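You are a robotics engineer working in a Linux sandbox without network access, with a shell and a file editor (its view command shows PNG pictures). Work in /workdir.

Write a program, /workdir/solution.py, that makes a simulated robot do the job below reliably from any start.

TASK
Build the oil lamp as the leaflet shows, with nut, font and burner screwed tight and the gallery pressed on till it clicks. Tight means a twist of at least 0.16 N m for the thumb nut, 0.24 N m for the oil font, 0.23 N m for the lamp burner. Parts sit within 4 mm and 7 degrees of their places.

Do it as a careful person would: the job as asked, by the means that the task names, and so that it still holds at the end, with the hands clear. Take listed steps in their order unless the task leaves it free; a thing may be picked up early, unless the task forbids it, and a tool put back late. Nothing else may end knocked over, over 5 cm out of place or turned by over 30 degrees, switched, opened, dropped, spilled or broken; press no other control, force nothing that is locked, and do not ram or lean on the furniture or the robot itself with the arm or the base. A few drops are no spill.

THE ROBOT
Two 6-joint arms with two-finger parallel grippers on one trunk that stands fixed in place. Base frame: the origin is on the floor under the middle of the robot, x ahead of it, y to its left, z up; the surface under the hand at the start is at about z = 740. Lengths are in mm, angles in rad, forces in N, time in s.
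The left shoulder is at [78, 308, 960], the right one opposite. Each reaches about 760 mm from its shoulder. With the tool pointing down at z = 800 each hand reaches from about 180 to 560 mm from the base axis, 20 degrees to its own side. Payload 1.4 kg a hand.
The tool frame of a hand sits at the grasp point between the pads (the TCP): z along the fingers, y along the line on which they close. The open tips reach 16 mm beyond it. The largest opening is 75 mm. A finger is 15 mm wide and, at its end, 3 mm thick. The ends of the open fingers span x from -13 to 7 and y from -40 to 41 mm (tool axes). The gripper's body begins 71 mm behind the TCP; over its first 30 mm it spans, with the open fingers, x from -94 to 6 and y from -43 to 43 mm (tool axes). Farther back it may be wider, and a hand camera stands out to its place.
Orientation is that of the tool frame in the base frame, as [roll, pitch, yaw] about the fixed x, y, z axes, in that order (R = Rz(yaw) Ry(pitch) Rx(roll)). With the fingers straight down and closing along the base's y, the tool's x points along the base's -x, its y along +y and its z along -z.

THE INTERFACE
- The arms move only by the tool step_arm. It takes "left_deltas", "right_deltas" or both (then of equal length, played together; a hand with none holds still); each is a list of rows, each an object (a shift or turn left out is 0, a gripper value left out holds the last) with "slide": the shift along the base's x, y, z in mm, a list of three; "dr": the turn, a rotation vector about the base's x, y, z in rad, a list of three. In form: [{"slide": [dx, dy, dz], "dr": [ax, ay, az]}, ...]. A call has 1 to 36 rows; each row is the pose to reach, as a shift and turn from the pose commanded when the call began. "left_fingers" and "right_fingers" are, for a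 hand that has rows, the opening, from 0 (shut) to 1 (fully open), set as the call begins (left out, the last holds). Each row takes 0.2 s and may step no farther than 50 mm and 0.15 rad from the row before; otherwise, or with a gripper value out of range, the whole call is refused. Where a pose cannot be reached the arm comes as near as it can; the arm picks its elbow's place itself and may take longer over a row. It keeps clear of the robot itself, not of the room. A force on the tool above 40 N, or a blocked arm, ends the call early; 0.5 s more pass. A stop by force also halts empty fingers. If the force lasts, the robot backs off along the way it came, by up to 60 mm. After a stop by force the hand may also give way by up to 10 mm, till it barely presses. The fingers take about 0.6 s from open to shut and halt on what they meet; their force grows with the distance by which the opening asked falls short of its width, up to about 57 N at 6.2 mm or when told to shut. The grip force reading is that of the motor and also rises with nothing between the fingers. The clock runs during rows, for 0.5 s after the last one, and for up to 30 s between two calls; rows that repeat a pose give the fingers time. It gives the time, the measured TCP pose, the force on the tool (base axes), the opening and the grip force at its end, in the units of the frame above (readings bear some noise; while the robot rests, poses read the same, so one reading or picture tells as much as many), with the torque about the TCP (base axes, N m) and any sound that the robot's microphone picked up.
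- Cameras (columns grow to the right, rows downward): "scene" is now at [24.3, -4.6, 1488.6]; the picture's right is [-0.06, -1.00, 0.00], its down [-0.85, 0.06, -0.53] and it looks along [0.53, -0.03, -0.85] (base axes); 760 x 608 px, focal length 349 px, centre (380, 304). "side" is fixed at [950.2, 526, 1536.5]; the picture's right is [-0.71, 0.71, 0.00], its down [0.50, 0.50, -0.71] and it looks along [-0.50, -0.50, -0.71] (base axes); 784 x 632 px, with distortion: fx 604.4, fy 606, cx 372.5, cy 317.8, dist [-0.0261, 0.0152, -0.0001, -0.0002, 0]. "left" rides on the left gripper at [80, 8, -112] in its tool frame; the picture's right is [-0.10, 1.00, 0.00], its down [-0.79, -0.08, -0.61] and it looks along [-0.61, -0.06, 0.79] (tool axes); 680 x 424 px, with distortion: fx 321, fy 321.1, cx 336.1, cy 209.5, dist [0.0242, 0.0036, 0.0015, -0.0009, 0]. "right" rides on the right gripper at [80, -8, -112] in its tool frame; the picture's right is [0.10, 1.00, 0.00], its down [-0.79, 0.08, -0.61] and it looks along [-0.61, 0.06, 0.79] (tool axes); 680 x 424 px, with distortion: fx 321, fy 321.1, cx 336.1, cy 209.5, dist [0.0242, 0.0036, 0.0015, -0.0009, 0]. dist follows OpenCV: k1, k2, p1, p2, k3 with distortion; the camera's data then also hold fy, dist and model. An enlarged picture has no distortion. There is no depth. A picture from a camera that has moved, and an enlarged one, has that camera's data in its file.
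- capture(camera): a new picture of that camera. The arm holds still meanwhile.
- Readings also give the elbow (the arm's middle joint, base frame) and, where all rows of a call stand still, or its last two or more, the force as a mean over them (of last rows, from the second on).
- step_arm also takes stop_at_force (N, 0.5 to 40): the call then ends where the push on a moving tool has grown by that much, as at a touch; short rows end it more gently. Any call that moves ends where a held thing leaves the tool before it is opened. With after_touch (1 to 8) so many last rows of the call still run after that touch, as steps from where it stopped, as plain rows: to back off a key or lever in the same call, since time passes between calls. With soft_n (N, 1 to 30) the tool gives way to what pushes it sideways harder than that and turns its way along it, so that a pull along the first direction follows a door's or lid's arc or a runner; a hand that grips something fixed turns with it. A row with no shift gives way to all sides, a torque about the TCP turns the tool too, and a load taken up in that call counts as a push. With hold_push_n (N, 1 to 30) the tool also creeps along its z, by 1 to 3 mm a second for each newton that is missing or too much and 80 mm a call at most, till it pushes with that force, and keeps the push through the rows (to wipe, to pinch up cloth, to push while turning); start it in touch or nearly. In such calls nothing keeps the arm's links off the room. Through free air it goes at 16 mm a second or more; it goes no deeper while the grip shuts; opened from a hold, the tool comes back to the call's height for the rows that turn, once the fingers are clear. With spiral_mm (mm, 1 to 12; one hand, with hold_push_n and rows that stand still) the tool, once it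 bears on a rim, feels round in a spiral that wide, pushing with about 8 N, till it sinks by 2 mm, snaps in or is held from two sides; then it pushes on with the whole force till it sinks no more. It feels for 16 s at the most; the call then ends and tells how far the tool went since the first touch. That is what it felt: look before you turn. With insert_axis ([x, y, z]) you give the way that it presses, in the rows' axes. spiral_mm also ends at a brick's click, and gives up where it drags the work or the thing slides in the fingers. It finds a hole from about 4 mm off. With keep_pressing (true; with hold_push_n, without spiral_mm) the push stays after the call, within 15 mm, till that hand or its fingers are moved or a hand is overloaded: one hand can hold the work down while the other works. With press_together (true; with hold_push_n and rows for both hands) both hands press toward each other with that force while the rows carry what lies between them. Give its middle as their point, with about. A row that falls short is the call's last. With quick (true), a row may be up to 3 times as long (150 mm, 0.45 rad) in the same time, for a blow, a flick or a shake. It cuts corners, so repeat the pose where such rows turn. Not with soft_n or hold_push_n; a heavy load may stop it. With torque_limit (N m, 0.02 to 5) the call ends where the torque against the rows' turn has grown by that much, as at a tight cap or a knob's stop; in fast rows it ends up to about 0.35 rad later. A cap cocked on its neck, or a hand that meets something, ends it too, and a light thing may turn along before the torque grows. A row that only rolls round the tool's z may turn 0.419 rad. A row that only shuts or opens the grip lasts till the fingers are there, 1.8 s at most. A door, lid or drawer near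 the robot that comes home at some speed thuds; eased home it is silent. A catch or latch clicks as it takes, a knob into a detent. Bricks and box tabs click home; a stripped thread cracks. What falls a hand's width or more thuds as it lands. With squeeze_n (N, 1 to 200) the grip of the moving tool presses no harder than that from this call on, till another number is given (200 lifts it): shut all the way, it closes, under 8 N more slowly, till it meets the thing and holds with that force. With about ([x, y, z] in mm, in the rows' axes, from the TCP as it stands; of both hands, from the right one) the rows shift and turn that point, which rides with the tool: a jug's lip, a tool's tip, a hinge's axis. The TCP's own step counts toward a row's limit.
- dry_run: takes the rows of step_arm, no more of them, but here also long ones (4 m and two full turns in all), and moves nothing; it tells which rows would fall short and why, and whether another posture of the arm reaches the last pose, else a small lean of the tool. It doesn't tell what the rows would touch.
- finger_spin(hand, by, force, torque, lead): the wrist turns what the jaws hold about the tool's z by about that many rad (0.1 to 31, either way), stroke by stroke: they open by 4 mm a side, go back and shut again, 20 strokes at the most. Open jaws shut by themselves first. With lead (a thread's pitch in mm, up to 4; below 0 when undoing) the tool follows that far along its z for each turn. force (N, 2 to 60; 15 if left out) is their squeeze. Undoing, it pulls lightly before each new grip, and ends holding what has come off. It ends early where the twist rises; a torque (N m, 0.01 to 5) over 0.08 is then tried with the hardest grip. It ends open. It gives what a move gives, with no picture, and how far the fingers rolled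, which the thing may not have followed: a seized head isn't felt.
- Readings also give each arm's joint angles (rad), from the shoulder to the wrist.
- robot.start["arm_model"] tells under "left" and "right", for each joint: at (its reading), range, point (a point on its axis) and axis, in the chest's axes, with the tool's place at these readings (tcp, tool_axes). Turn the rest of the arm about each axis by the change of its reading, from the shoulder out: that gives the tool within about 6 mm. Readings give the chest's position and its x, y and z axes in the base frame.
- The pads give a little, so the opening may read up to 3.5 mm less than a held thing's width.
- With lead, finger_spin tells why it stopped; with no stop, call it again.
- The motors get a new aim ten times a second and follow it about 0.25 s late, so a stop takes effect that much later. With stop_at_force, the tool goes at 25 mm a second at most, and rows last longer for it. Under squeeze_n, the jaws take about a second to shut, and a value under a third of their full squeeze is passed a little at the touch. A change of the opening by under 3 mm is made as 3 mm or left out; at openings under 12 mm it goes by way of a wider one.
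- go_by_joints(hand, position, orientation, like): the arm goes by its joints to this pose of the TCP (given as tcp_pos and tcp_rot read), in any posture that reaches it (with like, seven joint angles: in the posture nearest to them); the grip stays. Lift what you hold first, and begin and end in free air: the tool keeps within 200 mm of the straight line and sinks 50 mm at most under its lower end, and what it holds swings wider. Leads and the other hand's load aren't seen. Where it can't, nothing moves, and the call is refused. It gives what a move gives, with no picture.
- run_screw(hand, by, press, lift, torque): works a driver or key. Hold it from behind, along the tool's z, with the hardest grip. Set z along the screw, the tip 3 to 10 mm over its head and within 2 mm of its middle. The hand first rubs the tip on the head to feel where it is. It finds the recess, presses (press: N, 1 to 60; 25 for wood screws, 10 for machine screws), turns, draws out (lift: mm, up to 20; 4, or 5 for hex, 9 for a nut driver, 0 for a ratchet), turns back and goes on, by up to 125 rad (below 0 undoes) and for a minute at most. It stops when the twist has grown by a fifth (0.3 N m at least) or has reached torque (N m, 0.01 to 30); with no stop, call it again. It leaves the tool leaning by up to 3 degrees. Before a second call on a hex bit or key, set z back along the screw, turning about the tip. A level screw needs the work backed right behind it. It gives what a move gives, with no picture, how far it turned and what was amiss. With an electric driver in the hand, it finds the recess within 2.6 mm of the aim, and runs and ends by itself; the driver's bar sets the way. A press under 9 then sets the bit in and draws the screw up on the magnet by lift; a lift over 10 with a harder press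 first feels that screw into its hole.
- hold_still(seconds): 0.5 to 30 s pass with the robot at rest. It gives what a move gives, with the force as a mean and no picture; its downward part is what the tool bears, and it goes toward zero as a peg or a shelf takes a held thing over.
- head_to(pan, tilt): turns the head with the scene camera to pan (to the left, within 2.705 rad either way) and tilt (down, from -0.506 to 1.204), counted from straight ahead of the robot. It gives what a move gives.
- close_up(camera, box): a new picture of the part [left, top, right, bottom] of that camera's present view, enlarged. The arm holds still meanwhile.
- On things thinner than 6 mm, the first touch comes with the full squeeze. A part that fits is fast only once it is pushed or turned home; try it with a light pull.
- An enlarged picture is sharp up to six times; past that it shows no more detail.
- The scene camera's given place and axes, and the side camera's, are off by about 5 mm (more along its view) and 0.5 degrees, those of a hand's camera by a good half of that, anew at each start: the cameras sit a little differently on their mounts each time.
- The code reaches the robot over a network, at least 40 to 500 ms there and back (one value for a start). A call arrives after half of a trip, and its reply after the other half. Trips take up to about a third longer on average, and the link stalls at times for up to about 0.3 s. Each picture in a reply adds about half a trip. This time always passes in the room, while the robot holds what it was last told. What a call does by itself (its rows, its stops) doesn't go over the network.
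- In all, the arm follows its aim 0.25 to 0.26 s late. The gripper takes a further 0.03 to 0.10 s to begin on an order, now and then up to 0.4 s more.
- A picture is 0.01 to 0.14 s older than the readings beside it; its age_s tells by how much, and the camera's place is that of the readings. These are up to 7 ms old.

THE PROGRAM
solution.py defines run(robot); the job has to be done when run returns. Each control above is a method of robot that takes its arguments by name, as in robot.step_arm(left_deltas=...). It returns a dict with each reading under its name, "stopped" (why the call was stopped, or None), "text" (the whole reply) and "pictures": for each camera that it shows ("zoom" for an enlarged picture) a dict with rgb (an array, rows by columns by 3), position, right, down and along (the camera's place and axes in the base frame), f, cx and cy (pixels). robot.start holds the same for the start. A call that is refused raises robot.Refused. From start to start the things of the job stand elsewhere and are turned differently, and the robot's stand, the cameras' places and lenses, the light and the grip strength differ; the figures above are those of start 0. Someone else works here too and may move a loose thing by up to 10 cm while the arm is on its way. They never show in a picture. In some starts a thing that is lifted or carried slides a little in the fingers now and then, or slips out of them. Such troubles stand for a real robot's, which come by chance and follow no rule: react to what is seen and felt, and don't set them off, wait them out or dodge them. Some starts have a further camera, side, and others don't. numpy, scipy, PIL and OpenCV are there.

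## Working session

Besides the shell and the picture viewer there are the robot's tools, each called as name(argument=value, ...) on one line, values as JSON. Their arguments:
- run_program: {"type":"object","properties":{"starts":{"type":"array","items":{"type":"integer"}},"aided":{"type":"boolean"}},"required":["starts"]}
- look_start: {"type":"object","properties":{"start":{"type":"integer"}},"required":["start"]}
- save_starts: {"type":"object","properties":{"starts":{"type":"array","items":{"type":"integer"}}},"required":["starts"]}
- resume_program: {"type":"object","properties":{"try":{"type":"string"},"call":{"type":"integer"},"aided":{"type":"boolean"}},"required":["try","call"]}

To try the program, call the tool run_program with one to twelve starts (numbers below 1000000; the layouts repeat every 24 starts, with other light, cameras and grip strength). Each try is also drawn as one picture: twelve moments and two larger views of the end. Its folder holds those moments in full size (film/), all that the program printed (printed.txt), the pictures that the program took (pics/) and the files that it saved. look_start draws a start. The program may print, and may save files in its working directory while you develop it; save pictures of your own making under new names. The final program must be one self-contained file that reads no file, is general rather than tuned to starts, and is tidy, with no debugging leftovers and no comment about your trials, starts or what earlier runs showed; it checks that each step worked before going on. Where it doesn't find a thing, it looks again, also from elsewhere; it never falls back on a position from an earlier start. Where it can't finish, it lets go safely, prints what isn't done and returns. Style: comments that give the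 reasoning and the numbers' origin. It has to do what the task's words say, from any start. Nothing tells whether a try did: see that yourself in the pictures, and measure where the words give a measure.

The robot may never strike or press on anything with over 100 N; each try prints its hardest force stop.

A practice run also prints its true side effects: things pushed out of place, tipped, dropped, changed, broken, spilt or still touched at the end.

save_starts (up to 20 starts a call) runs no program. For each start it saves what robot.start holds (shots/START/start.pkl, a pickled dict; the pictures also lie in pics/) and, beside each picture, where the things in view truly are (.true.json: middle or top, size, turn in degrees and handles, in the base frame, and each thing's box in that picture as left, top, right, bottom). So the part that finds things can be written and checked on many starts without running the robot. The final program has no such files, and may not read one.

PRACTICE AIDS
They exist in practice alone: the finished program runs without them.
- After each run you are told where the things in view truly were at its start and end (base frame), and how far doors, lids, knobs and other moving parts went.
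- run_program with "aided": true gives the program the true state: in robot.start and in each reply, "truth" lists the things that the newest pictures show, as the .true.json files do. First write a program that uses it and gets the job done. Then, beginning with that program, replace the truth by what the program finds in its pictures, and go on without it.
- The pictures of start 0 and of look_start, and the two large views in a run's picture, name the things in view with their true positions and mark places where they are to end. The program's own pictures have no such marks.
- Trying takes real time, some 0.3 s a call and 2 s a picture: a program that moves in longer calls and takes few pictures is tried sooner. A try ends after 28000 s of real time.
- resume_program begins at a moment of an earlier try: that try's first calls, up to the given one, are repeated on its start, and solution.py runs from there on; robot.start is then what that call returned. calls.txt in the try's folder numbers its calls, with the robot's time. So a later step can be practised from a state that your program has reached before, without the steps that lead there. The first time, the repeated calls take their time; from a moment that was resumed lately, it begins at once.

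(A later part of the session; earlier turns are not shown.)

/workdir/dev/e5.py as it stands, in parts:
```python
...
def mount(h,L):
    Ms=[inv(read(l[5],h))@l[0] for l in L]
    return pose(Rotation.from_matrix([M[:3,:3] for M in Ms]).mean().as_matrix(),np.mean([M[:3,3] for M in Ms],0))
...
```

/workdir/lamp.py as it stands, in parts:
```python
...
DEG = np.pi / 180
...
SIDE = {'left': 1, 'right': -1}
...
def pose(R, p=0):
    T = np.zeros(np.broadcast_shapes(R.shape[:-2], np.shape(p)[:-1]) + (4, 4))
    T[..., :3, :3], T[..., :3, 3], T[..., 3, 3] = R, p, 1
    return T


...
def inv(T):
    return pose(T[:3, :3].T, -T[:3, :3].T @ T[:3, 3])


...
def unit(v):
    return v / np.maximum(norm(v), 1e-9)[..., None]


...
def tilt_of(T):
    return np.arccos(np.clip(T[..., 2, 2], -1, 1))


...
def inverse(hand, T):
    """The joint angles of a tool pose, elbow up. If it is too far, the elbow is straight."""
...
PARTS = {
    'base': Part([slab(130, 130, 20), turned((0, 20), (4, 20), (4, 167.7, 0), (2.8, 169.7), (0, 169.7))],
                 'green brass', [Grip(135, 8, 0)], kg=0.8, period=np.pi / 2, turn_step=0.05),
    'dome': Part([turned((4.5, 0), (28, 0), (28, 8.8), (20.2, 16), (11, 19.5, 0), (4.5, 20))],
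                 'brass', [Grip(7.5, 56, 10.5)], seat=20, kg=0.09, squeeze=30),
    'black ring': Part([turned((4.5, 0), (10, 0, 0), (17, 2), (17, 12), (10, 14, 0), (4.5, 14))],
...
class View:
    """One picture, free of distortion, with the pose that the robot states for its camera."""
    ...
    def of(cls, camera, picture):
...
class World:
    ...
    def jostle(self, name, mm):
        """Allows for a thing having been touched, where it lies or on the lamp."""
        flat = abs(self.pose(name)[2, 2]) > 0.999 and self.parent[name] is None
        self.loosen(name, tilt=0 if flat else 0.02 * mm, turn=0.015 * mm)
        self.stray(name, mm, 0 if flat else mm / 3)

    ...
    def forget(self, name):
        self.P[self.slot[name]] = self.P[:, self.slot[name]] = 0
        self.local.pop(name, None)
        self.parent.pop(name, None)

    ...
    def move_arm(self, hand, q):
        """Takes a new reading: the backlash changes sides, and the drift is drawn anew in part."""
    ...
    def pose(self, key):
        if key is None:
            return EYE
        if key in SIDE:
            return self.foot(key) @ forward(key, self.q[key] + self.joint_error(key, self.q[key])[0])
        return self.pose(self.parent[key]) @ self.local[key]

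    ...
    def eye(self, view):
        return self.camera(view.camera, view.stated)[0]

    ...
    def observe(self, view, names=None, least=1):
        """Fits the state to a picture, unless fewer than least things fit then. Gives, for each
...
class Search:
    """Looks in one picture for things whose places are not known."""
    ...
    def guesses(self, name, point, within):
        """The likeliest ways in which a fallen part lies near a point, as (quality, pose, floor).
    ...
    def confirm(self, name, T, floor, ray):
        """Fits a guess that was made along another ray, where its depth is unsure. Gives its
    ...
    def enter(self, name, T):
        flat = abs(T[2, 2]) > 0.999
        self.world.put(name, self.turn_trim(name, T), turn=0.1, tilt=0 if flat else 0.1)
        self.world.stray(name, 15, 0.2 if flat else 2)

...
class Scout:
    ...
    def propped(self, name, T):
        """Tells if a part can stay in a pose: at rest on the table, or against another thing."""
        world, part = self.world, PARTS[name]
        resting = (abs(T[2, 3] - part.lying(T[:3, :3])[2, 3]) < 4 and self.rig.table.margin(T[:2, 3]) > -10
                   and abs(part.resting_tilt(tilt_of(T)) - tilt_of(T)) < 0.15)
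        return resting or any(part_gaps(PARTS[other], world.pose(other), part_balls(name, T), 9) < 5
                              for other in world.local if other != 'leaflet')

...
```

```bash
cd /workdir; grep -n "PICK\|GRASP\|rows\|grasp\|HELD\|!!!!\|EXAM\|confirm\|GUESS" runs/040_start105/log.txt | cut -c1-330
```

```text
46:  44   104 PICK dome left tilt 26 merit 11.7 rise 47 [576.4 138.1 739.6] err [ 2.4 -8.9 -0.4] tilt 0.0/0
52:  48   110 GRASP dome err [ 2.7 -9.  -0.4] tilt 0.0/0 z 739.6428787539294 goal-now [ -0.    0.    0.1   1.2   0.4 -12.7] q [-17.7  57.8  67.8  29.8  -4.5  -4.2]
53:  48   110    rows [[0.1, -0.2, -0.1, 0.3, 0.6, -1.9], [0.1, -0.2, -0.1, 0.8, 0.6, -4.9], [0.1, -0.2, -0.0, 1.3, 0.6, -7.9], [0.1, -0.2, -0.0, 1.8, 0.6, -10.9]] cmd-read [-0.1  0.3  0.2 -0.5 -0.4 -3.6]
54:  49   112   mv l 4 site_base/move_aside/fetch/take/pick/grasp/settle/glide/follow/send/call F [-5.1  1.7  1.3] Mz 0.03 w 72.1 0.0
55:  49   112    rows [[-0.0, -0.1, 0.4, 0.2, 2.7, 1.1]] cmd-read [-0.1 -0.3 -0.  -0.2 -0.8 -3.2]
56:  50   113   mv l 1 site_base/move_aside/fetch/take/pick/grasp/settle/glide/follow/send/call F [ 9.7 -3.4 -1.3] Mz -0.11 w 72.1 0.0
57:  50   113    rows [[0.1, 0.5, -0.5, -1.6, -1.2, -2.7]] cmd-read [ 0.   0.2 -0.  -1.1  1.5 -2.1]
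58:  51   114   mv l 1 site_base/move_aside/fetch/take/pick/grasp/settle/glide/follow/send/call F [ 3.3 -1.8  1. ] Mz 0.04 w 72.1 0.0
59:  51   114    rows [[0.3, 0.1, 0.4, -0.2, 0.9, -0.8]] cmd-read [ 0.2  0.8 -0.1 -2.1  0.9 -4.3]
60:  52   115   mv l 1 site_base/move_aside/fetch/take/pick/grasp/settle/glide/follow/send/call F [-1.7  0.4  0.6] Mz 0.0 w 72.1 0.1
62:  52   115    rows [[-0.1, -0.2, -0.3, 0.2, -1.0, 1.5], [-0.1, -0.2, -0.3, 0.2, -1.0, 1.5], [-0.1, -0.2, -0.3, 0.2, -1.0, 1.5]] cmd-read [ 0.2  0.6  0.2 -1.7  1.4 -4.8]
63:  53   117   mv l 3 site_base/move_aside/fetch/take/pick/grasp/fingers/follow/send/call F [-9.5  3.2  1.1] Mz -0.02 w 53.0 26.7
64:  53   117 HELD dome [0.2 0.  0.9] [ 0.   0.  -0.1] err [  2.5 -10.2  -0.6] tilt 0.0/0
78:  65   133 PICK stem left tilt 26 merit 11.5 rise 60 [505.9 133.7 740.2] err [ 1.9 -9.3  0.2] tilt 0.0/0
85:  70   139 GRASP stem err [ 1.9 -9.5  0.2] tilt 0.0/0 z 740.2057737201665 goal-now [ -0.2   0.    0.2   0.7   1.8 -10.6] q [-19.9  44.8  92.9  17.7  -0.8   3.8]
86:  70   139    rows [[0.1, 0.0, 0.1, -0.6, -1.0, -5.0], [0.0, 0.0, 0.2, -0.4, -0.4, -8.6], [-0.0, 0.0, 0.2, -0.3, 0.2, -12.1]] cmd-read [-0.1  0.4  0.  -1.1  2.8 -2.8]
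87:  71   141   mv l 3 site_base/move_aside/fetch/take/pick/grasp/settle/glide/follow/send/call F [-0.7 -0.5  0.9] Mz 0.03 w 56.1 0.0
88:  71   141    rows [[-0.1, -0.0, 0.2, 1.5, -0.0, 2.0]] cmd-read [-0.1  0.4  0.1 -0.5  1.9 -3. ]
89:  72   142   mv l 1 site_base/move_aside/fetch/take/pick/grasp/settle/glide/follow/send/call F [ 4.4 -1.6 -1.7] Mz 0.02 w 56.1 0.1
90:  72   142    rows [[0.3, -0.5, -0.1, 2.0, 1.4, 2.7]] cmd-read [-0.1  0.2  0.2  1.2  2.3 -1. ]
91:  73   143   mv l 1 site_base/move_aside/fetch/take/pick/grasp/settle/glide/follow/send/call F [-7.8  1.3  1.3] Mz 0.09 w 56.1 0.0
92:  73   143    rows [[-0.5, -0.3, -0.5, 0.2, -4.9, 0.8]] cmd-read [-0.  -0.3 -0.2  2.1  0.7  1.6]
93:  74   144   mv l 1 site_base/move_aside/fetch/take/pick/grasp/settle/glide/follow/send/call F [ 5.3 -2.2 -1.4] Mz 0.04 w 56.1 0.1
94:  74   144    rows [[0.5, 0.9, -0.3, -5.5, 0.7, -3.3]] cmd-read [-0.1  0.1 -0.5 -0.3 -0.8  0.3]
95:  75   145   mv l 1 site_base/move_aside/fetch/take/pick/grasp/settle/glide/follow/send/call F [-2.5  0.7  0.8] Mz 0.02 w 56.1 0.0
97:  75   145    rows [[-0.1, -0.1, 0.3, 1.9, 0.8, 0.4], [-0.1, -0.1, 0.3, 1.9, 0.8, 0.4], [-0.1, -0.1, 0.3, 1.9, 0.8, 0.4]] cmd-read [ 0.1  0.2 -0.4 -2.6 -0.1 -1.5]
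98:  76   147   mv l 3 site_base/move_aside/fetch/take/pick/grasp/fingers/follow/send/call F [ 7.6 -2.3 -0.1] Mz 0.05 w 38.1 26.6
99:  76   147 HELD stem [ 0.2 -0.   0.1] [-0.  -0.2 -0. ] err [  1.8 -10.4   0.1] tilt 0.0/1
115:  90   163 PICK burner right tilt 26 merit 11.8 rise 66 [400.   47.9 739.9] err [ 4.  -5.1  0.6] tilt 0.0/0
122:  95   174 GRASP burner err [ 4.7 -5.6  0.5] tilt 0.0/0 z 739.7425797344307 goal-now [ -0.2   0.2   0.    3.2  -0.1 -14.2] q [48.4 44.6 91.4 15.1  4.6  6.2]
123:  95   174    rows [[0.5, -0.3, 0.4, 0.3, 1.2, 0.5], [0.4, -0.2, 0.4, 1.1, 1.2, -3.1], [0.4, -0.2, 0.4, 1.9, 1.3, -6.6], [0.3, -0.1, 0.4, 2.7, 1.3, -10.2]] cmd-read [-0.4  0.2 -0.4  1.3 -1.  -4. ]
124:  96   176   mv r 4 site_base/move_aside/fetch/take/pick/grasp/settle/glide/follow/send/call F [-3.4 -2.8  1. ] Mz -0.03 w 55.1 0.1
125:  96   176    rows [[-0.2, 0.2, -0.1, 0.7, -1.7, -0.7]] cmd-read [ 0.1  0.   0.1  1.6  0.5 -1.7]
126:  97   177   mv r 1 site_base/move_aside/fetch/take/pick/grasp/settle/glide/follow/send/call F [-1.8 -1.8  0.3] Mz -0.03 w 55.1 0.0
127:  97   177    rows [[0.2, -0.1, 0.4, -1.7, 3.2, -0.2]] cmd-read [-0.   0.1  0.2  1.   0.5 -2. ]
128:  98   178   mv r 1 site_base/move_aside/fetch/take/pick/grasp/settle/glide/follow/send/call F [-1.3 -2.3  0.5] Mz -0.02 w 55.1 0.1
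129:  98   178    rows [[-0.1, 0.3, -0.2, -2.7, -1.0, 0.7]] cmd-read [ 0.1  0.1  0.3 -0.7  1.6 -1.6]
130:  99   179   mv r 1 site_base/move_aside/fetch/take/pick/grasp/settle/glide/follow/send/call F [-0.1  0.7 -0.1] Mz 0.0 w 55.1 0.0
132:  99   179    rows [[-0.1, -0.2, -0.1, 2.2, -0.3, -0.0], [-0.1, -0.2, -0.1, 2.2, -0.3, -0.0], [-0.1, -0.2, -0.1, 2.2, -0.3, -0.0]] cmd-read [-0.   0.2  0.  -2.3 -0.2 -1.4]
133: 100   180   mv r 3 site_base/move_aside/fetch/take/pick/grasp/fingers/follow/send/call F [-1.2 -0.1 -0.4] Mz -0.01 w 39.1 54.0
134: 100   180 HELD burner [0.4 0.  0.1] [ 0.1 -0.   0. ] err [ 5.5 -5.4 -0.5] tilt 0.0/0
148: 112   198 PICK spreader left tilt 26 merit 11.5 rise 45 [528.8  47.1 740.5] err [ 1.8 -9.9  0.3] tilt 0.0/0
156: 118   208 GRASP spreader err [ 1.3 -9.7  0.3] tilt 0.0/0 z 740.5054219352811 goal-now [  0.3   0.3  -0.   -0.7   0.2 -11.9] q [-28.2  53.9  71.5  29.5  -4.1  -3.7]
157: 118   208    rows [[-0.0, -0.2, 0.2, 0.5, 1.2, -4.0], [0.1, -0.1, 0.2, 0.3, 1.3, -7.9], [0.2, -0.0, 0.1, 0.1, 1.3, -11.8]] cmd-read [ 0.2  0.4 -0.3 -1.8 -1.6 -2.9]
158: 119   210   mv l 3 site_base/move_aside/fetch/take/pick/grasp/settle/glide/follow/send/call F [-9.7  4.9  0.5] Mz 0.04 w 34.0 0.1
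160: 119   210    rows [[-0.1, -0.1, 0.0, 1.0, 0.0, 1.7], [-0.1, -0.1, 0.0, 1.0, 0.0, 1.7], [-0.1, -0.1, 0.0, 1.0, 0.0, 1.7]] cmd-read [ 0.   0.1 -0.1 -0.9 -1.2 -1.8]
161: 120   212   mv l 3 site_base/move_aside/fetch/take/pick/grasp/fingers/follow/send/call F [ 2.  -1.1  1.1] Mz -0.03 w 19.0 0.0
162: 121   213 HELD spreader [-0.1 -0.  -0.7] [-0.   0.1 -0. ] err [  0.4 -10.5   0.2] tilt 0.0/3
175: 132   229 PICK base left tilt 68 merit 7.4 rise 70 [711.8  87.2 738.7] err [  1.8 -10.8  -0.4] tilt 0.0/0
183: 138   237 GRASP base err [ 2.9 -9.7 -0.4] tilt 0.0/0 z 738.7475319831311 goal-now [  0.1   0.1   0.   -0.7   1.2 -12.1] q [-18.4  59.1  62.2  -8.4  -5.3  -0.2]
184: 138   237    rows [[0.0, -0.1, -0.1, -0.9, -0.3, -3.2], [0.1, -0.0, -0.1, -1.0, -0.0, -6.2], [0.1, 0.0, -0.1, -1.2, 0.2, -9.2], [0.1, 0.0, -0.1, -1.4, 0.5, -12.3]] cmd-read [ 0.1  0.4  0.1  1.1  0.7 -3.3]
185: 139   239   mv l 4 site_base/take/pick/grasp/settle/glide/follow/send/call F [-1.  -1.6  0.6] Mz 0.0 w 24.1 0.1
186: 139   239    rows [[0.1, 0.0, 0.0, 0.5, 1.6, 0.5]] cmd-read [ 0.1  0.3 -0.1  1.   0.5 -3.6]
187: 140   240   mv l 1 site_base/take/pick/grasp/settle/glide/follow/send/call F [-6.5  3.2 -1.7] Mz -0.02 w 24.1 0.1
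188: 140   240    rows [[-0.3, -0.1, 0.4, 0.2, 0.5, -0.2]] cmd-read [ 0.   0.2  0.2  1.8  3.1 -3.5]
189: 141   241   mv l 1 site_base/take/pick/grasp/settle/glide/follow/send/call F [-4.3  1.5  0.8] Mz -0.04 w 24.1 0.2
191: 141   241    rows [[0.1, 0.0, -0.3, -0.1, -1.9, 1.5], [0.1, 0.0, -0.3, -0.1, -1.9, 1.5], [0.1, 0.0, -0.3, -0.1, -1.9, 1.5]] cmd-read [-0.3 -0.1  0.2  1.2  1.5 -2.4]
192: 142   243   mv l 3 site_base/take/pick/grasp/fingers/follow/send/call F [-2.6  0.7  0.6] Mz -0.09 w 7.1 53.9
193: 142   243 HELD base [-0.1 -0.  -0.4] [-0.3 -0.3  0.1] err [  0.  -10.8  -5.1] tilt 0.9/0
227: 157   260 PICK dome left tilt 26 merit 8.6 rise 47 [411.6 298.9 740. ] err [ 3.6 -9.1  0. ] tilt 0.0/0
235: 163   277 GRASP dome err [ 3.5 -9.1  0. ] tilt 0.0/0 z 740.0 goal-now [ -0.1   0.    0.2  -2.2   0.2 -12.6] q [  0.2  25.4 128.7   1.3  -1.8   2. ]
236: 163   277    rows [[-0.2, 0.0, 0.1, 1.2, 0.1, -2.7], [-0.2, 0.0, 0.2, 0.6, 0.2, -5.9], [-0.2, 0.0, 0.2, 0.1, 0.3, -9.0], [-0.2, 0.0, 0.3, -0.5, 0.3, -12.2]] cmd-read [ 0.2 -0.   0.  -1.6 -1.1 -1.2]
237: 164   279   mv l 4 add/fetch/take/pick/grasp/settle/glide/follow/send/call F [-0.8  1.4  3.2] Mz -0.08 w 71.7 0.0
238: 164   279    rows [[0.1, -0.2, -0.2, 0.5, 1.1, 1.7]] cmd-read [ 0.   0.2  0.1 -1.5  0.3 -1.2]
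239: 165   280   mv l 1 add/fetch/take/pick/grasp/settle/glide/follow/send/call F [-0.1 -0.4 -0.3] Mz 0.02 w 71.7 0.0
240: 165   280    rows [[0.1, 0.3, 0.1, -1.3, 1.4, -1.8]] cmd-read [ 0.1 -0.  -0.2 -0.8  0.3  0.2]
241: 166   281   mv l 1 add/fetch/take/pick/grasp/settle/glide/follow/send/call F [ 0.2 -1.6  5.1] Mz 0.05 w 71.7 0.1
242: 166   281    rows [[-0.0, 0.4, -0.1, -1.9, 0.1, -0.2]] cmd-read [ 0.2  0.4 -0.3 -2.1  0.7 -1.4]
243: 167   282   mv l 1 add/fetch/take/pick/grasp/settle/glide/follow/send/call F [ 1.5 -1.3  0.4] Mz 0.07 w 71.7 0.1
244: 167   282    rows [[0.0, 0.3, -0.1, -1.2, 0.1, -1.1]] cmd-read [ 0.2  0.8 -0.3 -4.   1.  -1.8]
245: 168   283   mv l 1 add/fetch/take/pick/grasp/settle/glide/follow/send/call F [ 2.2 -0.4  2.3] Mz -0.01 w 71.7 0.1
246: 168   283    rows [[0.1, -0.1, 0.5, 0.9, 0.8, 0.4]] cmd-read [ 0.2  1.1 -0.  -4.9  1.1 -2.8]
247: 169   284   mv l 1 add/fetch/take/pick/grasp/settle/glide/follow/send/call F [-1.4 -1.5  1.9] Mz 0.03 w 71.7 0.0
249: 169   284    rows [[-0.1, -0.5, -0.5, 1.7, -1.5, 1.3], [-0.1, -0.5, -0.5, 1.7, -1.5, 1.3], [-0.1, -0.5, -0.5, 1.7, -1.5, 1.3]] cmd-read [ 0.3  1.   0.4 -4.   1.6 -2.3]
250: 170   285   mv l 3 add/fetch/take/pick/grasp/fingers/follow/send/call F [-0.5 -0.9  2.4] Mz 0.06 w 53.0 27.6
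251: 170   285 HELD dome [ 1.3 -0.   0. ] [-0.1  0.3 -0.2] err [ 3.4 -9.4 -0.1] tilt 0.0/0
```

```bash
cd /workdir; cat > solution.py <<'E'
import numpy as np
def run(robot):
    r = robot.hold_still(seconds=0.5); z0 = r['left_tcp_pos'][2]
    def show(tag, r):
        print(tag, r['stopped'], r['left_tcp_pos'], 'F', r['left_force'], 'M', r['left_ft_torque'])
    show('rest', r)
    for pace, depth in ((4, 12), (4, 16), (4, 20), (6, 18), (2, 16), (4, 16), (4, 14)):
        r = robot.step_arm(left_deltas=[{'slide': [0, 0, -float(z)]} for z in np.arange(pace, depth + 0.1, pace)]); show(f'pace {pace} depth {depth}', r)
        back = z0 - r['left_tcp_pos'][2] if r['stopped'] else float(np.arange(pace, depth + 0.1, pace)[-1])
        r = robot.step_arm(left_deltas=[{'slide': [0, 0, back + 4]}, {'slide': [0, 0, back + 4]}, {'slide': [0, 0, back + 4]}])
        r = robot.step_arm(left_deltas=[{'slide': [0, 0, -4]}]); print('   back at', r['left_tcp_pos'])
E
```

```text
(no output)
```

resume_program(try="037_start105", call=175, aided=true)

```text
start 105: the program ran to its end; ended at 332 s after 22 calls; force stops 0; side effects: none; picture: runs/041_start105/film.png
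truly, at the start (base frame, mm): lamp base middle [710.0, 98.0, 824.0], turned -104.0 degrees; foot dome middle [574.0, 147.0, 750.0], turned 167.0 degrees; black ring middle [641.0, -197.0, 747.0], turned 46.0 degrees; lamp stem middle [504.0, 143.0, 759.0], turned 83.0 degrees; brass ring middle [442.0, 160.0, 746.0], turned -77.0 degrees; glass bead middle [475.0, -94.0, 752.0], turned 150.0 degrees; brass cup middle [396.0, -183.0, 747.0], turned 82.0 degrees; shade holder middle [648.0, -346.0, 753.0], turned -109.0 degrees; round wick middle [480.0, 239.0, 752.0], turned 63.0 degrees; flame spreader middle [527.0, 57.0, 754.0], turned -63.0 degrees; glass chimney middle [425.0, 474.0, 796.0], turned 111.0 degrees; lamp shade middle [659.0, 324.0, 778.0], turned 4.0 degrees; shade crown middle [738.0, -183.0, 749.0], turned 42.0 degrees; thumb nut middle [644.0, 445.0, 746.0], turned -172.0 degrees; oil font middle [524.0, 357.0, 776.0], turned 57.0 degrees; lamp burner middle [396.0, 53.0, 760.0], turned -141.0 degrees
truly, at the end (base frame, mm): lamp base middle [422.0, 35.0, 824.0], turned -124.0 degrees; foot dome middle [370.0, 471.0, 750.0], turned -158.0 degrees; black ring middle [641.0, -197.0, 747.0], turned 46.0 degrees; lamp stem middle [422.0, 296.0, 759.0], turned 107.0 degrees; brass ring middle [442.0, 160.0, 746.0], turned -77.0 degrees; glass bead middle [475.0, -94.0, 752.0], turned 150.0 degrees; brass cup middle [396.0, -183.0, 747.0], turned 82.0 degrees; shade holder middle [648.0, -346.0, 753.0], turned -109.0 degrees; round wick middle [480.0, 239.0, 752.0], turned 63.0 degrees; flame spreader middle [399.0, 219.0, 754.0], turned -63.0 degrees; glass chimney middle [425.0, 474.0, 796.0], turned 111.0 degrees; lamp shade middle [659.0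, 324.0, 778.0], turned 4.0 degrees; shade crown middle [738.0, -183.0, 749.0], turned 42.0 degrees; thumb nut middle [644.0, 445.0, 746.0], turned -172.0 degrees; oil font middle [524.0, 357.0, 776.0], turned 57.0 degrees; lamp burner middle [452.0, -279.0, 760.0], turned -179.0 degrees
rest None [366.6, 469.9, 757.9] F [-0.8, 0.6, 0.5] M [0.02, 0.02, -0.06]
pace 4 depth 12 None [367.0, 469.0, 747.8] F [-3.1, -0.4, 5.4] M [-0.18, 0.0, -0.09]
   back at [367.3, 469.8, 758.1]
pace 4 depth 16 None [367.1, 468.9, 747.5] F [-6.6, -1.7, 13.2] M [0.09, 0.13, 0.0]
   back at [365.8, 468.1, 758.3]
pace 4 depth 20 None [365.6, 468.1, 747.2] F [-8.9, -5.7, 19.7] M [0.09, 0.15, 0.0]
   back at [365.8, 468.0, 757.5]
pace 6 depth 18 None [366.2, 468.9, 747.5] F [-6.3, -3.3, 12.8] M [-0.05, -0.02, -0.09]
   back at [365.7, 467.4, 756.7]
pace 2 depth 16 None [366.1, 468.3, 747.5] F [-5.4, -3.4, 13.0] M [0.36, 0.12, 0.23]
   back at [365.6, 468.2, 757.1]
pace 4 depth 16 None [365.7, 469.6, 747.5] F [-5.8, -4.1, 12.4] M [0.34, 0.14, 0.23]
   back at [366.5, 469.4, 758.3]
pace 4 depth 14 None [367.0, 468.1, 747.9] F [-5.1, -1.0, 7.6] M [0.07, 0.13, 0.0]
   back at [366.0, 467.5, 758.9]
```

```bash
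cd /workdir; cp dev/lamp_037.py solution.py; cat > dev/t26.py <<'E'
import sys,pickle,json,importlib.util
spec=importlib.util.spec_from_file_location('lamp','/workdir/lamp.py'); lamp=importlib.util.module_from_spec(spec); sys.modules['lamp']=lamp; spec.loader.exec_module(lamp)
from lamp import *
from PIL import Image
np.set_printoptions(precision=1,suppress=True,linewidth=200)
J,_=pickle.load(open('/workdir/runs/040_start105/cp_site_base.pkl','rb')); W=J.world
def view(n,cam):
    b=f'/workdir/runs/037_start105/pics/{n}'; p=json.load(open(b+'.json')); p['rgb']=np.array(Image.open(b+'.png').convert('RGB')); v=View.of(cam,p)
    if cam in SIDE: W.move_arm(cam,inverse(cam,v.stated@inv(W.mount[cam])))
    return v
for n in ('stem','spreader','base','burner','dome'): W.forget(n)
W.width['left']=75
name='dome'; part=PARTS[name]; point=np.array([373,462,750.])
print(W.observe(view('193_left','left')))
first=Search(W,J.rig.table,view('194_zoom','left'))
g=first.guesses(name,point,30)[:12]
for q,T,f in g: print('guess',round(q,2),T[:3,3],round(tilt_of(T)/DEG,1),f)
ray=unit(first.eye[:3,3]-point)
print(W.observe(view('197_left','left')))
second=Search(W,J.rig.table,view('198_zoom','left'))
fits=[(b,*second.confirm(name,T,f,ray)) for b,T,f in g]
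tot=[b+q-.35*(not J.scout.propped(name,T)) for b,q,T in fits]
for t,(b,q,T),(_,_,f) in zip(tot,fits,g): print('fit',round(t,2),round(q,2),T[:3,3],round(tilt_of(T)/DEG,1),f)
second.enter(name,fits[np.argmax(tot)][2]); W.observe(second.view,[name])
def st(tag): T=W.pose(name); print(tag,T[:3,3],round(tilt_of(T)/DEG,2),'tool',W.pose('left')[:3,3], 'sd', np.sqrt(np.diag(W.P[W.slot[name],W.slot[name]]))*[57,57,57,1,1,1])
st('entered')
W.width['left']=72
W.jostle(name,4); print(W.observe(view('201_left','left'))); st('201')
v=view('203_zoom','left'); st('before 203'); W.jostle(name,1); print(W.observe(v)); st('203')
E
python dev/t26.py
```

```text
{'shade': np.float64(0.9508196721311475), 'font': np.float64(0.905511811023622), 'chimney': np.float64(0.7476635514018691), 'wick': np.float64(0.7), 'nut': np.float64(0.7428571428571429)}
guess 1.0 [374.7 463.4 740. ] 0.0 740.0
guess 0.94 [374.5 463.1 740.2] 0.5 None
guess 0.94 [374.5 463.1 740.2] 0.5 None
guess 0.94 [374.7 463.3 748.9] 179.7 None
guess 0.94 [374.7 463.3 748.9] 179.7 None
guess 0.91 [372.8 460.9 742.4] 1.5 None
guess 0.69 [381.6 470.5 732.4] 74.7 None
guess 0.67 [365.5 455.6 760.2] 176.5 None
guess 0.64 [398.3 489.  708.2] 166.2 None
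guess 0.62 [367.7 454.4 760. ] 180.0 740.0
guess 0.58 [371.1 459.6 744.7] 90.4 None
guess 0.54 [382.  472.9 734.1] 165.0 None
{'shade': np.float64(0.9210526315789473), 'font': np.float64(0.8837209302325582), 'cup': np.float64(0.8), 'chimney': np.float64(0.8854166666666666), 'wick': np.float64(0.7894736842105263)}
fit 1.95 0.96 [374.4 463.2 740. ] 0.0 740.0
fit 1.92 0.98 [374.5 463.1 739.5] 0.8 None
fit 1.92 0.98 [374.5 463.1 739.5] 0.8 None
fit 1.39 0.8 [375.1 462.7 746. ] 176.4 None
fit 1.39 0.8 [375.1 462.7 746. ] 176.4 None
fit 1.89 0.98 [374.5 463.1 739.5] 0.8 None
fit 1.03 0.35 [385.3 466.1 733.5] 74.5 None
fit 1.12 0.8 [375.1 462.7 746. ] 176.4 None
fit 0.45 0.16 [387.8 476.5 714.1] 170.1 None
fit 1.15 0.52 [373.8 463.7 760. ] 180.0 740.0
fit 0.87 0.29 [383.3 467.2 732.4] 93.0 None
fit 1.03 0.84 [375.3 462.6 745.6] 176.1 None
entered [374.4 463.3 740. ] 0.0 tool [339.6 480.3 878.7] sd [0.  0.  0.  1.6 1.1 0.2]
{'leaflet': np.float64(0.6538461538461539), 'shade': np.float64(0.9375), 'font': np.float64(0.6491228070175439), 'chimney': np.float64(0.6491228070175439), 'nut': np.float64(0.6), 'dome': np.float64(0.8901098901098901)}
201 [375.4 463.1 740. ] 0.0 tool [367.1 462.2 803.1] sd [0.  0.  0.  1.7 1.1 0.2]
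before 203 [375.4 463.1 740. ] 0.0 tool [367.8 462.  766.4] sd [0.  0.  0.  1.7 1.1 0.2]
{'font': np.float64(0.7096774193548387), 'chimney': np.float64(0.6923076923076923), 'nut': np.float64(0.5660377358490566), 'dome': np.float64(0.8308823529411765)}
203 [376.  463.  740.1] 0.0 tool [368.4 463.1 767.4] sd [0.  0.  0.  1.8 1.1 0.2]
```

```bash
cd /workdir; md5sum solution.py lamp.py
```

```text
f92b10d0121108c43cd3830e74f75b49  solution.py
f92b10d0121108c43cd3830e74f75b49  lamp.py
```

run_program(starts=[120,123,125,127,130,133,138])

```text
start 120: the program ran to its end; ended at 2725 s after 1519 calls; force stops 0; side effects: none; picture: runs/042_start120/film.png
truly, at the start (base frame, mm): lamp base middle [593.0, 67.0, 824.0], turned -72.0 degrees; foot dome middle [484.0, 388.0, 750.0], turned -5.0 degrees; black ring middle [368.0, 57.0, 747.0], turned 159.0 degrees; lamp stem middle [673.0, 360.0, 759.0], turned -79.0 degrees; brass ring middle [289.0, 294.0, 746.0], turned 173.0 degrees; glass bead middle [266.0, 27.0, 752.0], turned 69.0 degrees; brass cup middle [349.0, -230.0, 747.0], turned -121.0 degrees; shade holder middle [561.0, -246.0, 753.0], turned 46.0 degrees; round wick middle [516.0, 305.0, 752.0], turned -45.0 degrees; flame spreader middle [684.0, -103.0, 754.0], turned 172.0 degrees; glass chimney middle [302.0, 386.0, 796.0], turned -102.0 degrees; lamp shade middle [613.0, 248.0, 778.0], turned 103.0 degrees; shade crown middle [320.0, -426.0, 749.0], turned 124.0 degrees; thumb nut middle [378.0, 348.0, 746.0], turned 137.0 degrees; oil font middle [415.0, 194.0, 776.0], turned -20.0 degrees; lamp burner middle [420.0, -327.0, 760.0], turned -121.0 degrees
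truly, at the end (base frame, mm): lamp base middle [387.0, 13.0, 824.0], turned -97.0 degrees; foot dome middle [386.0, 14.0, 770.0], turned -58.0 degrees; black ring middle [386.0, 13.0, 787.0], turned 151.0 degrees; lamp stem middle [386.0, 14.0, 813.0], turned -126.0 degrees; brass ring middle [386.0, 14.0, 838.0], turned 148.0 degrees; glass bead middle [386.0, 13.0, 856.0], turned 85.0 degrees; brass cup middle [386.0, 14.0, 875.0], turned -82.0 degrees; shade holder middle [387.0, 13.0, 959.0], turned 46.0 degrees; round wick middle [387.0, 13.0, 986.0], turned -81.0 degrees; flame spreader middle [386.0, 13.0, 999.0], turned -168.0 degrees; glass chimney middle [387.0, 13.0, 1038.0], turned -138.0 degrees; lamp shade middle [387.0, 13.0, 1002.0], turned 59.0 degrees; shade crown middle [387.0, 13.0, 1043.0], turned -153.0 degrees; thumb nut middle [387.0, 13.0, 889.0], turned 60.0 degrees; oil font middle [387.0, 13.0, 932.0], turned -50.0 degrees; lamp burner middle [385.0, 8.0, 979.0], turned -106.0 degrees
The dome is on.
The black ring is on.
The stem is on.
Trouble: the left arm stopped: stopped in row 7 (left hand): the held thing left the tool; the commanded pose is now the measured one.
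Trouble: the left arm stopped: stopped in row 4 (left hand): the held thing left the tool; the commanded pose is now the measured one.
The brass ring is on.
The bead is on.
The cup is on.
The nut is on.
The font is on.
The holder is on.
The burner is on.
The wick is on.
The gallery is on.
The spreader is on.
Trouble: the left arm stopped: stopped in row 27 (left hand): the held thing left the tool; the commanded pose is now the measured one.
The chimney is on.
The shade is on.
The crown is on.
The lamp is built.

start 123: the program ran to its end; ended at 2104 s after 1354 calls; force stops 0; side effects: none; picture: runs/042_start123/film.png
truly, at the start (base frame, mm): lamp base middle [411.0, 117.0, 824.0], turned 169.0 degrees; foot dome middle [341.0, 260.0, 750.0], turned -63.0 degrees; black ring middle [608.0, 201.0, 747.0], turned 127.0 degrees; lamp stem middle [423.0, 603.0, 759.0], turned -115.0 degrees; brass ring middle [540.0, 461.0, 746.0], turned -4.0 degrees; glass bead middle [551.0, 312.0, 752.0], turned 67.0 degrees; brass cup middle [636.0, 126.0, 747.0], turned -166.0 degrees; shade holder middle [583.0, -171.0, 753.0], turned 9.0 degrees; round wick middle [395.0, 500.0, 752.0], turned 124.0 degrees; flame spreader middle [538.0, -20.0, 754.0], turned -175.0 degrees; glass chimney middle [515.0, 399.0, 796.0], turned -82.0 degrees; lamp shade middle [673.0, 452.0, 778.0], turned 25.0 degrees; shade crown middle [418.0, -243.0, 749.0], turned 105.0 degrees; thumb nut middle [444.0, 234.0, 746.0], turned 95.0 degrees; oil font middle [685.0, 289.0, 776.0], turned -148.0 degrees; lamp burner middle [415.0, -39.0, 760.0], turned -50.0 degrees
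truly, at the end (base frame, mm): lamp base middle [383.0, 12.0, 824.0], turned 145.0 degrees; foot dome middle [382.0, 12.0, 770.0], turned -98.0 degrees; black ring middle [382.0, 12.0, 787.0], turned 97.0 degrees; lamp stem middle [382.0, 12.0, 813.0], turned 149.0 degrees; brass ring middle [382.0, 12.0, 838.0], turned 170.0 degrees; glass bead middle [383.0, 12.0, 856.0], turned 12.0 degrees; brass cup middle [382.0, 12.0, 875.0], turned 118.0 degrees; shade holder middle [382.0, 13.0, 959.0], turned 18.0 degrees; round wick middle [382.0, 12.0, 986.0], turned 42.0 degrees; flame spreader middle [382.0, 12.0, 999.0], turned -159.0 degrees; glass chimney middle [382.0, 11.0, 1038.0], turned -132.0 degrees; lamp shade middle [383.0, 13.0, 1002.0], turned 6.0 degrees; shade crown middle [383.0, 14.0, 1043.0], turned 145.0 degrees; thumb nut middle [383.0, 12.0, 889.0], turned 43.0 degrees; oil font middle [383.0, 12.0, 932.0], turned 166.0 degrees; lamp burner middle [385.0, 7.0, 979.0], turned -64.0 degrees
The dome is on.
The black ring is on.
The stem is on.
Trouble: the shade is no longer where it was.
The brass ring is on.
The bead is on.
The cup is on.
The nut is on.
The font is on.
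The holder is on.
The burner is on.
The wick is on.
The gallery is on.
The spreader is on.
The chimney is on.
Trouble: the shade and the lamp are not where they should be.
The shade is on.
The crown is on.
The lamp is built.

start 125: the program ran to its end; ended at 1622 s after 1291 calls; force stops 0; side effects: none; picture: runs/042_start125/film.png
truly, at the start (base frame, mm): lamp base middle [394.0, 198.0, 824.0], turned 125.0 degrees; foot dome middle [289.0, 373.0, 750.0], turned -148.0 degrees; black ring middle [277.0, 23.0, 747.0], turned -145.0 degrees; lamp stem middle [251.0, 228.0, 759.0], turned -100.0 degrees; brass ring middle [388.0, 394.0, 746.0], turned 110.0 degrees; glass bead middle [353.0, 22.0, 752.0], turned -118.0 degrees; brass cup middle [243.0, -72.0, 747.0], turned -126.0 degrees; shade holder middle [547.0, -111.0, 753.0], turned 175.0 degrees; round wick middle [336.0, 577.0, 752.0], turned 78.0 degrees; flame spreader middle [449.0, -140.0, 754.0], turned -104.0 degrees; glass chimney middle [267.0, 479.0, 796.0], turned 179.0 degrees; lamp shade middle [652.0, 465.0, 778.0], turned -114.0 degrees; shade crown middle [421.0, -62.0, 749.0], turned -96.0 degrees; thumb nut middle [356.0, 508.0, 746.0], turned -43.0 degrees; oil font middle [587.0, 188.0, 776.0], turned -54.0 degrees; lamp burner middle [334.0, -48.0, 760.0], turned -179.0 degrees
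truly, at the end (base frame, mm): lamp base middle [319.0, 53.0, 824.0], turned 103.0 degrees; foot dome middle [319.0, 53.0, 770.0], turned 112.0 degrees; black ring middle [320.0, 53.0, 787.0], turned -132.0 degrees; lamp stem middle [319.0, 52.0, 813.0], turned -122.0 degrees; brass ring middle [320.0, 52.0, 838.0], turned 57.0 degrees; glass bead middle [320.0, 53.0, 856.0], turned -126.0 degrees; brass cup middle [320.0, 53.0, 875.0], turned -90.0 degrees; shade holder middle [319.0, 52.0, 959.0], turned -134.0 degrees; round wick middle [319.0, 53.0, 986.0], turned -1.0 degrees; flame spreader middle [319.0, 53.0, 999.0], turned -71.0 degrees; glass chimney middle [320.0, 52.0, 1038.0], turned 90.0 degrees; lamp shade middle [320.0, 53.0, 1002.0], turned -169.0 degrees; shade crown middle [320.0, 54.0, 1043.0], turned -71.0 degrees; thumb nut middle [319.0, 53.0, 889.0], turned -142.0 degrees; oil font middle [319.0, 53.0, 932.0], turned -86.0 degrees; lamp burner middle [314.0, 52.0, 979.0], turned -171.0 degrees
The dome is on.
The black ring is on.
The stem is on.
The brass ring is on.
The bead is on.
The cup is on.
The nut is on.
The font is on.
The holder is on.
The burner is on.
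The wick is on.
The gallery is on.
The spreader is on.
The chimney is on.
The shade is on.
The crown is on.
The lamp is built.

start 127: the program ran to its end; ended at 1718 s after 1326 calls; force stops 0; side effects: none; picture: runs/042_start127/film.png
truly, at the start (base frame, mm): lamp base middle [628.0, 58.0, 824.0], turned -86.0 degrees; foot dome middle [635.0, 221.0, 750.0], turned 174.0 degrees; black ring middle [416.0, -121.0, 747.0], turned -45.0 degrees; lamp stem middle [584.0, 348.0, 759.0], turned 24.0 degrees; brass ring middle [490.0, 59.0, 746.0], turned -69.0 degrees; glass bead middle [345.0, -6.0, 752.0], turned 110.0 degrees; brass cup middle [444.0, -257.0, 747.0], turned 71.0 degrees; shade holder middle [596.0, -303.0, 753.0], turned 107.0 degrees; round wick middle [501.0, 149.0, 752.0], turned 10.0 degrees; flame spreader middle [548.0, -48.0, 754.0], turned -74.0 degrees; glass chimney middle [450.0, 202.0, 796.0], turned -89.0 degrees; lamp shade middle [716.0, 370.0, 778.0], turned -4.0 degrees; shade crown middle [347.0, -342.0, 749.0], turned 1.0 degrees; thumb nut middle [391.0, 321.0, 746.0], turned 153.0 degrees; oil font middle [335.0, 82.0, 776.0], turned 92.0 degrees; lamp burner middle [484.0, -48.0, 760.0], turned 87.0 degrees
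truly, at the end (base frame, mm): lamp base middle [383.0, 16.0, 824.0], turned -119.0 degrees; foot dome middle [383.0, 16.0, 770.0], turned 144.0 degrees; black ring middle [384.0, 16.0, 787.0], turned -35.0 degrees; lamp stem middle [383.0, 16.0, 813.0], turned -17.0 degrees; brass ring middle [383.0, 16.0, 838.0], turned -77.0 degrees; glass bead middle [383.0, 16.0, 856.0], turned 113.0 degrees; brass cup middle [383.0, 16.0, 875.0], turned 111.0 degrees; shade holder middle [384.0, 16.0, 959.0], turned 144.0 degrees; round wick middle [383.0, 16.0, 986.0], turned -26.0 degrees; flame spreader middle [383.0, 16.0, 999.0], turned -41.0 degrees; glass chimney middle [384.0, 15.0, 1038.0], turned -123.0 degrees; lamp shade middle [384.0, 15.0, 1002.0], turned -62.0 degrees; shade crown middle [383.0, 15.0, 1043.0], turned 81.0 degrees; thumb nut middle [383.0, 16.0, 889.0], turned 92.0 degrees; oil font middle [383.0, 16.0, 932.0], turned 96.0 degrees; lamp burner middle [384.0, 21.0, 979.0], turned 84.0 degrees
The dome is on.
The black ring is on.
The stem is on.
The brass ring is on.
The bead is on.
The cup is on.
The nut is on.
The font is on.
The holder is on.
The burner is on.
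The wick is on.
The gallery is on.
The spreader is on.
The chimney is on.
The shade is on.
The crown is on.
The lamp is built.

start 130: the program ran to its end; ended at 2033 s after 1325 calls; force stops 0; side effects: none; picture: runs/042_start130/film.png
truly, at the start (base frame, mm): lamp base middle [372.0, 123.0, 824.0], turned 169.0 degrees; foot dome middle [327.0, 287.0, 750.0], turned 42.0 degrees; black ring middle [587.0, -6.0, 747.0], turned -71.0 degrees; lamp stem middle [245.0, 316.0, 759.0], turned 120.0 degrees; brass ring middle [325.0, 423.0, 746.0], turned -174.0 degrees; glass bead middle [263.0, -265.0, 752.0], turned -112.0 degrees; brass cup middle [526.0, 86.0, 747.0], turned -123.0 degrees; shade holder middle [530.0, -188.0, 753.0], turned -31.0 degrees; round wick middle [428.0, 399.0, 752.0], turned 57.0 degrees; flame spreader middle [437.0, 235.0, 754.0], turned -13.0 degrees; glass chimney middle [557.0, 228.0, 796.0], turned 73.0 degrees; lamp shade middle [621.0, 353.0, 778.0], turned -89.0 degrees; shade crown middle [342.0, -88.0, 749.0], turned 89.0 degrees; thumb nut middle [520.0, 459.0, 746.0], turned -53.0 degrees; oil font middle [495.0, 326.0, 776.0], turned -175.0 degrees; lamp burner middle [422.0, -320.0, 760.0], turned -105.0 degrees
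truly, at the end (base frame, mm): lamp base middle [356.0, 59.0, 824.0], turned 168.0 degrees; foot dome middle [355.0, 59.0, 770.0], turned 30.0 degrees; black ring middle [355.0, 59.0, 787.0], turned -84.0 degrees; lamp stem middle [355.0, 59.0, 813.0], turned 74.0 degrees; brass ring middle [356.0, 59.0, 838.0], turned 106.0 degrees; glass bead middle [356.0, 58.0, 856.0], turned -88.0 degrees; brass cup middle [355.0, 59.0, 875.0], turned -148.0 degrees; shade holder middle [355.0, 59.0, 959.0], turned 45.0 degrees; round wick middle [355.0, 58.0, 986.0], turned 0.0 degrees; flame spreader middle [355.0, 59.0, 999.0], turned -37.0 degrees; glass chimney middle [355.0, 59.0, 1038.0], turned 47.0 degrees; lamp shade middle [356.0, 58.0, 1002.0], turned -134.0 degrees; shade crown middle [356.0, 57.0, 1043.0], turned 77.0 degrees; thumb nut middle [356.0, 59.0, 889.0], turned -147.0 degrees; oil font middle [356.0, 59.0, 932.0], turned 140.0 degrees; lamp burner middle [355.0, 53.0, 979.0], turned -95.0 degrees
The dome is on.
Trouble: the black ring is not where it should be.
The black ring is on.
The stem is on.
The brass ring is on.
The bead is on.
The cup is on.
The nut is on.
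The font is on.
The holder is on.
The burner is on.
The wick is on.
The gallery is on.
The spreader is on.
The chimney is on.
Trouble: the shade and the lamp are not where they should be.
The shade is on.
The crown is on.
The lamp is built.

start 133: the program ran to its end; ended at 1688 s after 1369 calls; force stops 0; side effects: none; picture: runs/042_start133/film.png
truly, at the start (base frame, mm): lamp base middle [545.0, 61.0, 824.0], turned -89.0 degrees; foot dome middle [321.0, 202.0, 750.0], turned 103.0 degrees; black ring middle [479.0, -166.0, 747.0], turned 42.0 degrees; lamp stem middle [698.0, 254.0, 759.0], turned 25.0 degrees; brass ring middle [327.0, 271.0, 746.0], turned 66.0 degrees; glass bead middle [440.0, -70.0, 752.0], turned -53.0 degrees; brass cup middle [397.0, 18.0, 747.0], turned -27.0 degrees; shade holder middle [623.0, -331.0, 753.0], turned 69.0 degrees; round wick middle [611.0, 256.0, 752.0], turned 98.0 degrees; flame spreader middle [408.0, 138.0, 754.0], turned -14.0 degrees; glass chimney middle [504.0, 505.0, 796.0], turned -60.0 degrees; lamp shade middle [442.0, 371.0, 778.0], turned 18.0 degrees; shade crown middle [345.0, -328.0, 749.0], turned -18.0 degrees; thumb nut middle [602.0, 180.0, 746.0], turned 120.0 degrees; oil font middle [704.0, 87.0, 776.0], turned 169.0 degrees; lamp burner middle [384.0, -221.0, 760.0], turned -62.0 degrees
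truly, at the end (base frame, mm): lamp base middle [377.0, 17.0, 824.0], turned -108.0 degrees; foot dome middle [377.0, 17.0, 770.0], turned 83.0 degrees; black ring middle [377.0, 17.0, 787.0], turned 69.0 degrees; lamp stem middle [377.0, 17.0, 813.0], turned -4.0 degrees; brass ring middle [377.0, 18.0, 838.0], turned 60.0 degrees; glass bead middle [377.0, 17.0, 856.0], turned -38.0 degrees; brass cup middle [376.0, 17.0, 875.0], turned -35.0 degrees; shade holder middle [376.0, 18.0, 959.0], turned 58.0 degrees; round wick middle [377.0, 17.0, 986.0], turned 63.0 degrees; flame spreader middle [377.0, 17.0, 999.0], turned -32.0 degrees; glass chimney middle [376.0, 17.0, 1038.0], turned -124.0 degrees; lamp shade middle [377.0, 16.0, 1002.0], turned -68.0 degrees; shade crown middle [377.0, 17.0, 1043.0], turned 64.0 degrees; thumb nut middle [377.0, 17.0, 889.0], turned 67.0 degrees; oil font middle [377.0, 17.0, 932.0], turned 150.0 degrees; lamp burner middle [380.0, 13.0, 979.0], turned -53.0 degrees
The dome is on.
The black ring is on.
The stem is on.
The brass ring is on.
The bead is on.
The cup is on.
The nut is on.
The font is on.
The holder is on.
The burner is on.
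The wick is on.
The gallery is on.
The spreader is on.
The chimney is on.
Trouble: the shade and the lamp are not where they should be.
The shade is on.
The crown is on.
The lamp is built.

start 138: the program ran to its end; ended at 1756 s after 1326 calls; force stops 0; side effects: none; picture: runs/042_start138/film.png
truly, at the start (base frame, mm): lamp base middle [580.0, 77.0, 824.0], turned -23.0 degrees; foot dome middle [396.0, 491.0, 750.0], turned 128.0 degrees; black ring middle [437.0, 22.0, 747.0], turned -63.0 degrees; lamp stem middle [361.0, 391.0, 759.0], turned 69.0 degrees; brass ring middle [342.0, 119.0, 746.0], turned 178.0 degrees; glass bead middle [396.0, -239.0, 752.0], turned 144.0 degrees; brass cup middle [372.0, -132.0, 747.0], turned 176.0 degrees; shade holder middle [623.0, -244.0, 753.0], turned -87.0 degrees; round wick middle [340.0, 256.0, 752.0], turned -10.0 degrees; flame spreader middle [687.0, -68.0, 754.0], turned 161.0 degrees; glass chimney middle [432.0, 161.0, 796.0], turned 38.0 degrees; lamp shade middle [658.0, 475.0, 778.0], turned -37.0 degrees; shade crown middle [491.0, -184.0, 749.0], turned -99.0 degrees; thumb nut middle [539.0, 305.0, 746.0], turned -23.0 degrees; oil font middle [331.0, 188.0, 776.0], turned 176.0 degrees; lamp burner middle [510.0, -78.0, 760.0], turned 117.0 degrees
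truly, at the end (base frame, mm): lamp base middle [372.0, 8.0, 824.0], turned -45.0 degrees; foot dome middle [372.0, 8.0, 770.0], turned 24.0 degrees; black ring middle [372.0, 8.0, 787.0], turned -64.0 degrees; lamp stem middle [372.0, 8.0, 813.0], turned 1.0 degrees; brass ring middle [372.0, 8.0, 838.0], turned -171.0 degrees; glass bead middle [372.0, 8.0, 856.0], turned 177.0 degrees; brass cup middle [372.0, 8.0, 875.0], turned -177.0 degrees; shade holder middle [372.0, 9.0, 959.0], turned -121.0 degrees; round wick middle [372.0, 8.0, 986.0], turned -44.0 degrees; flame spreader middle [372.0, 9.0, 999.0], turned -174.0 degrees; glass chimney middle [372.0, 8.0, 1038.0], turned 15.0 degrees; lamp shade middle [373.0, 10.0, 1002.0], turned -105.0 degrees; shade crown middle [372.0, 10.0, 1043.0], turned -65.0 degrees; thumb nut middle [372.0, 8.0, 889.0], turned -98.0 degrees; oil font middle [372.0, 8.0, 932.0], turned 153.0 degrees; lamp burner middle [372.0, 14.0, 979.0], turned 91.0 degrees
Trouble: the dome is not where it should be.
The dome is on.
The black ring is on.
The stem is on.
The brass ring is on.
The bead is on.
The cup is on.
The nut is on.
The font is on.
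The holder is on.
The burner is on.
The wick is on.
The gallery is on.
The spreader is on.
The chimney is on.
The shade is on.
The crown is on.
The lamp is built.
```

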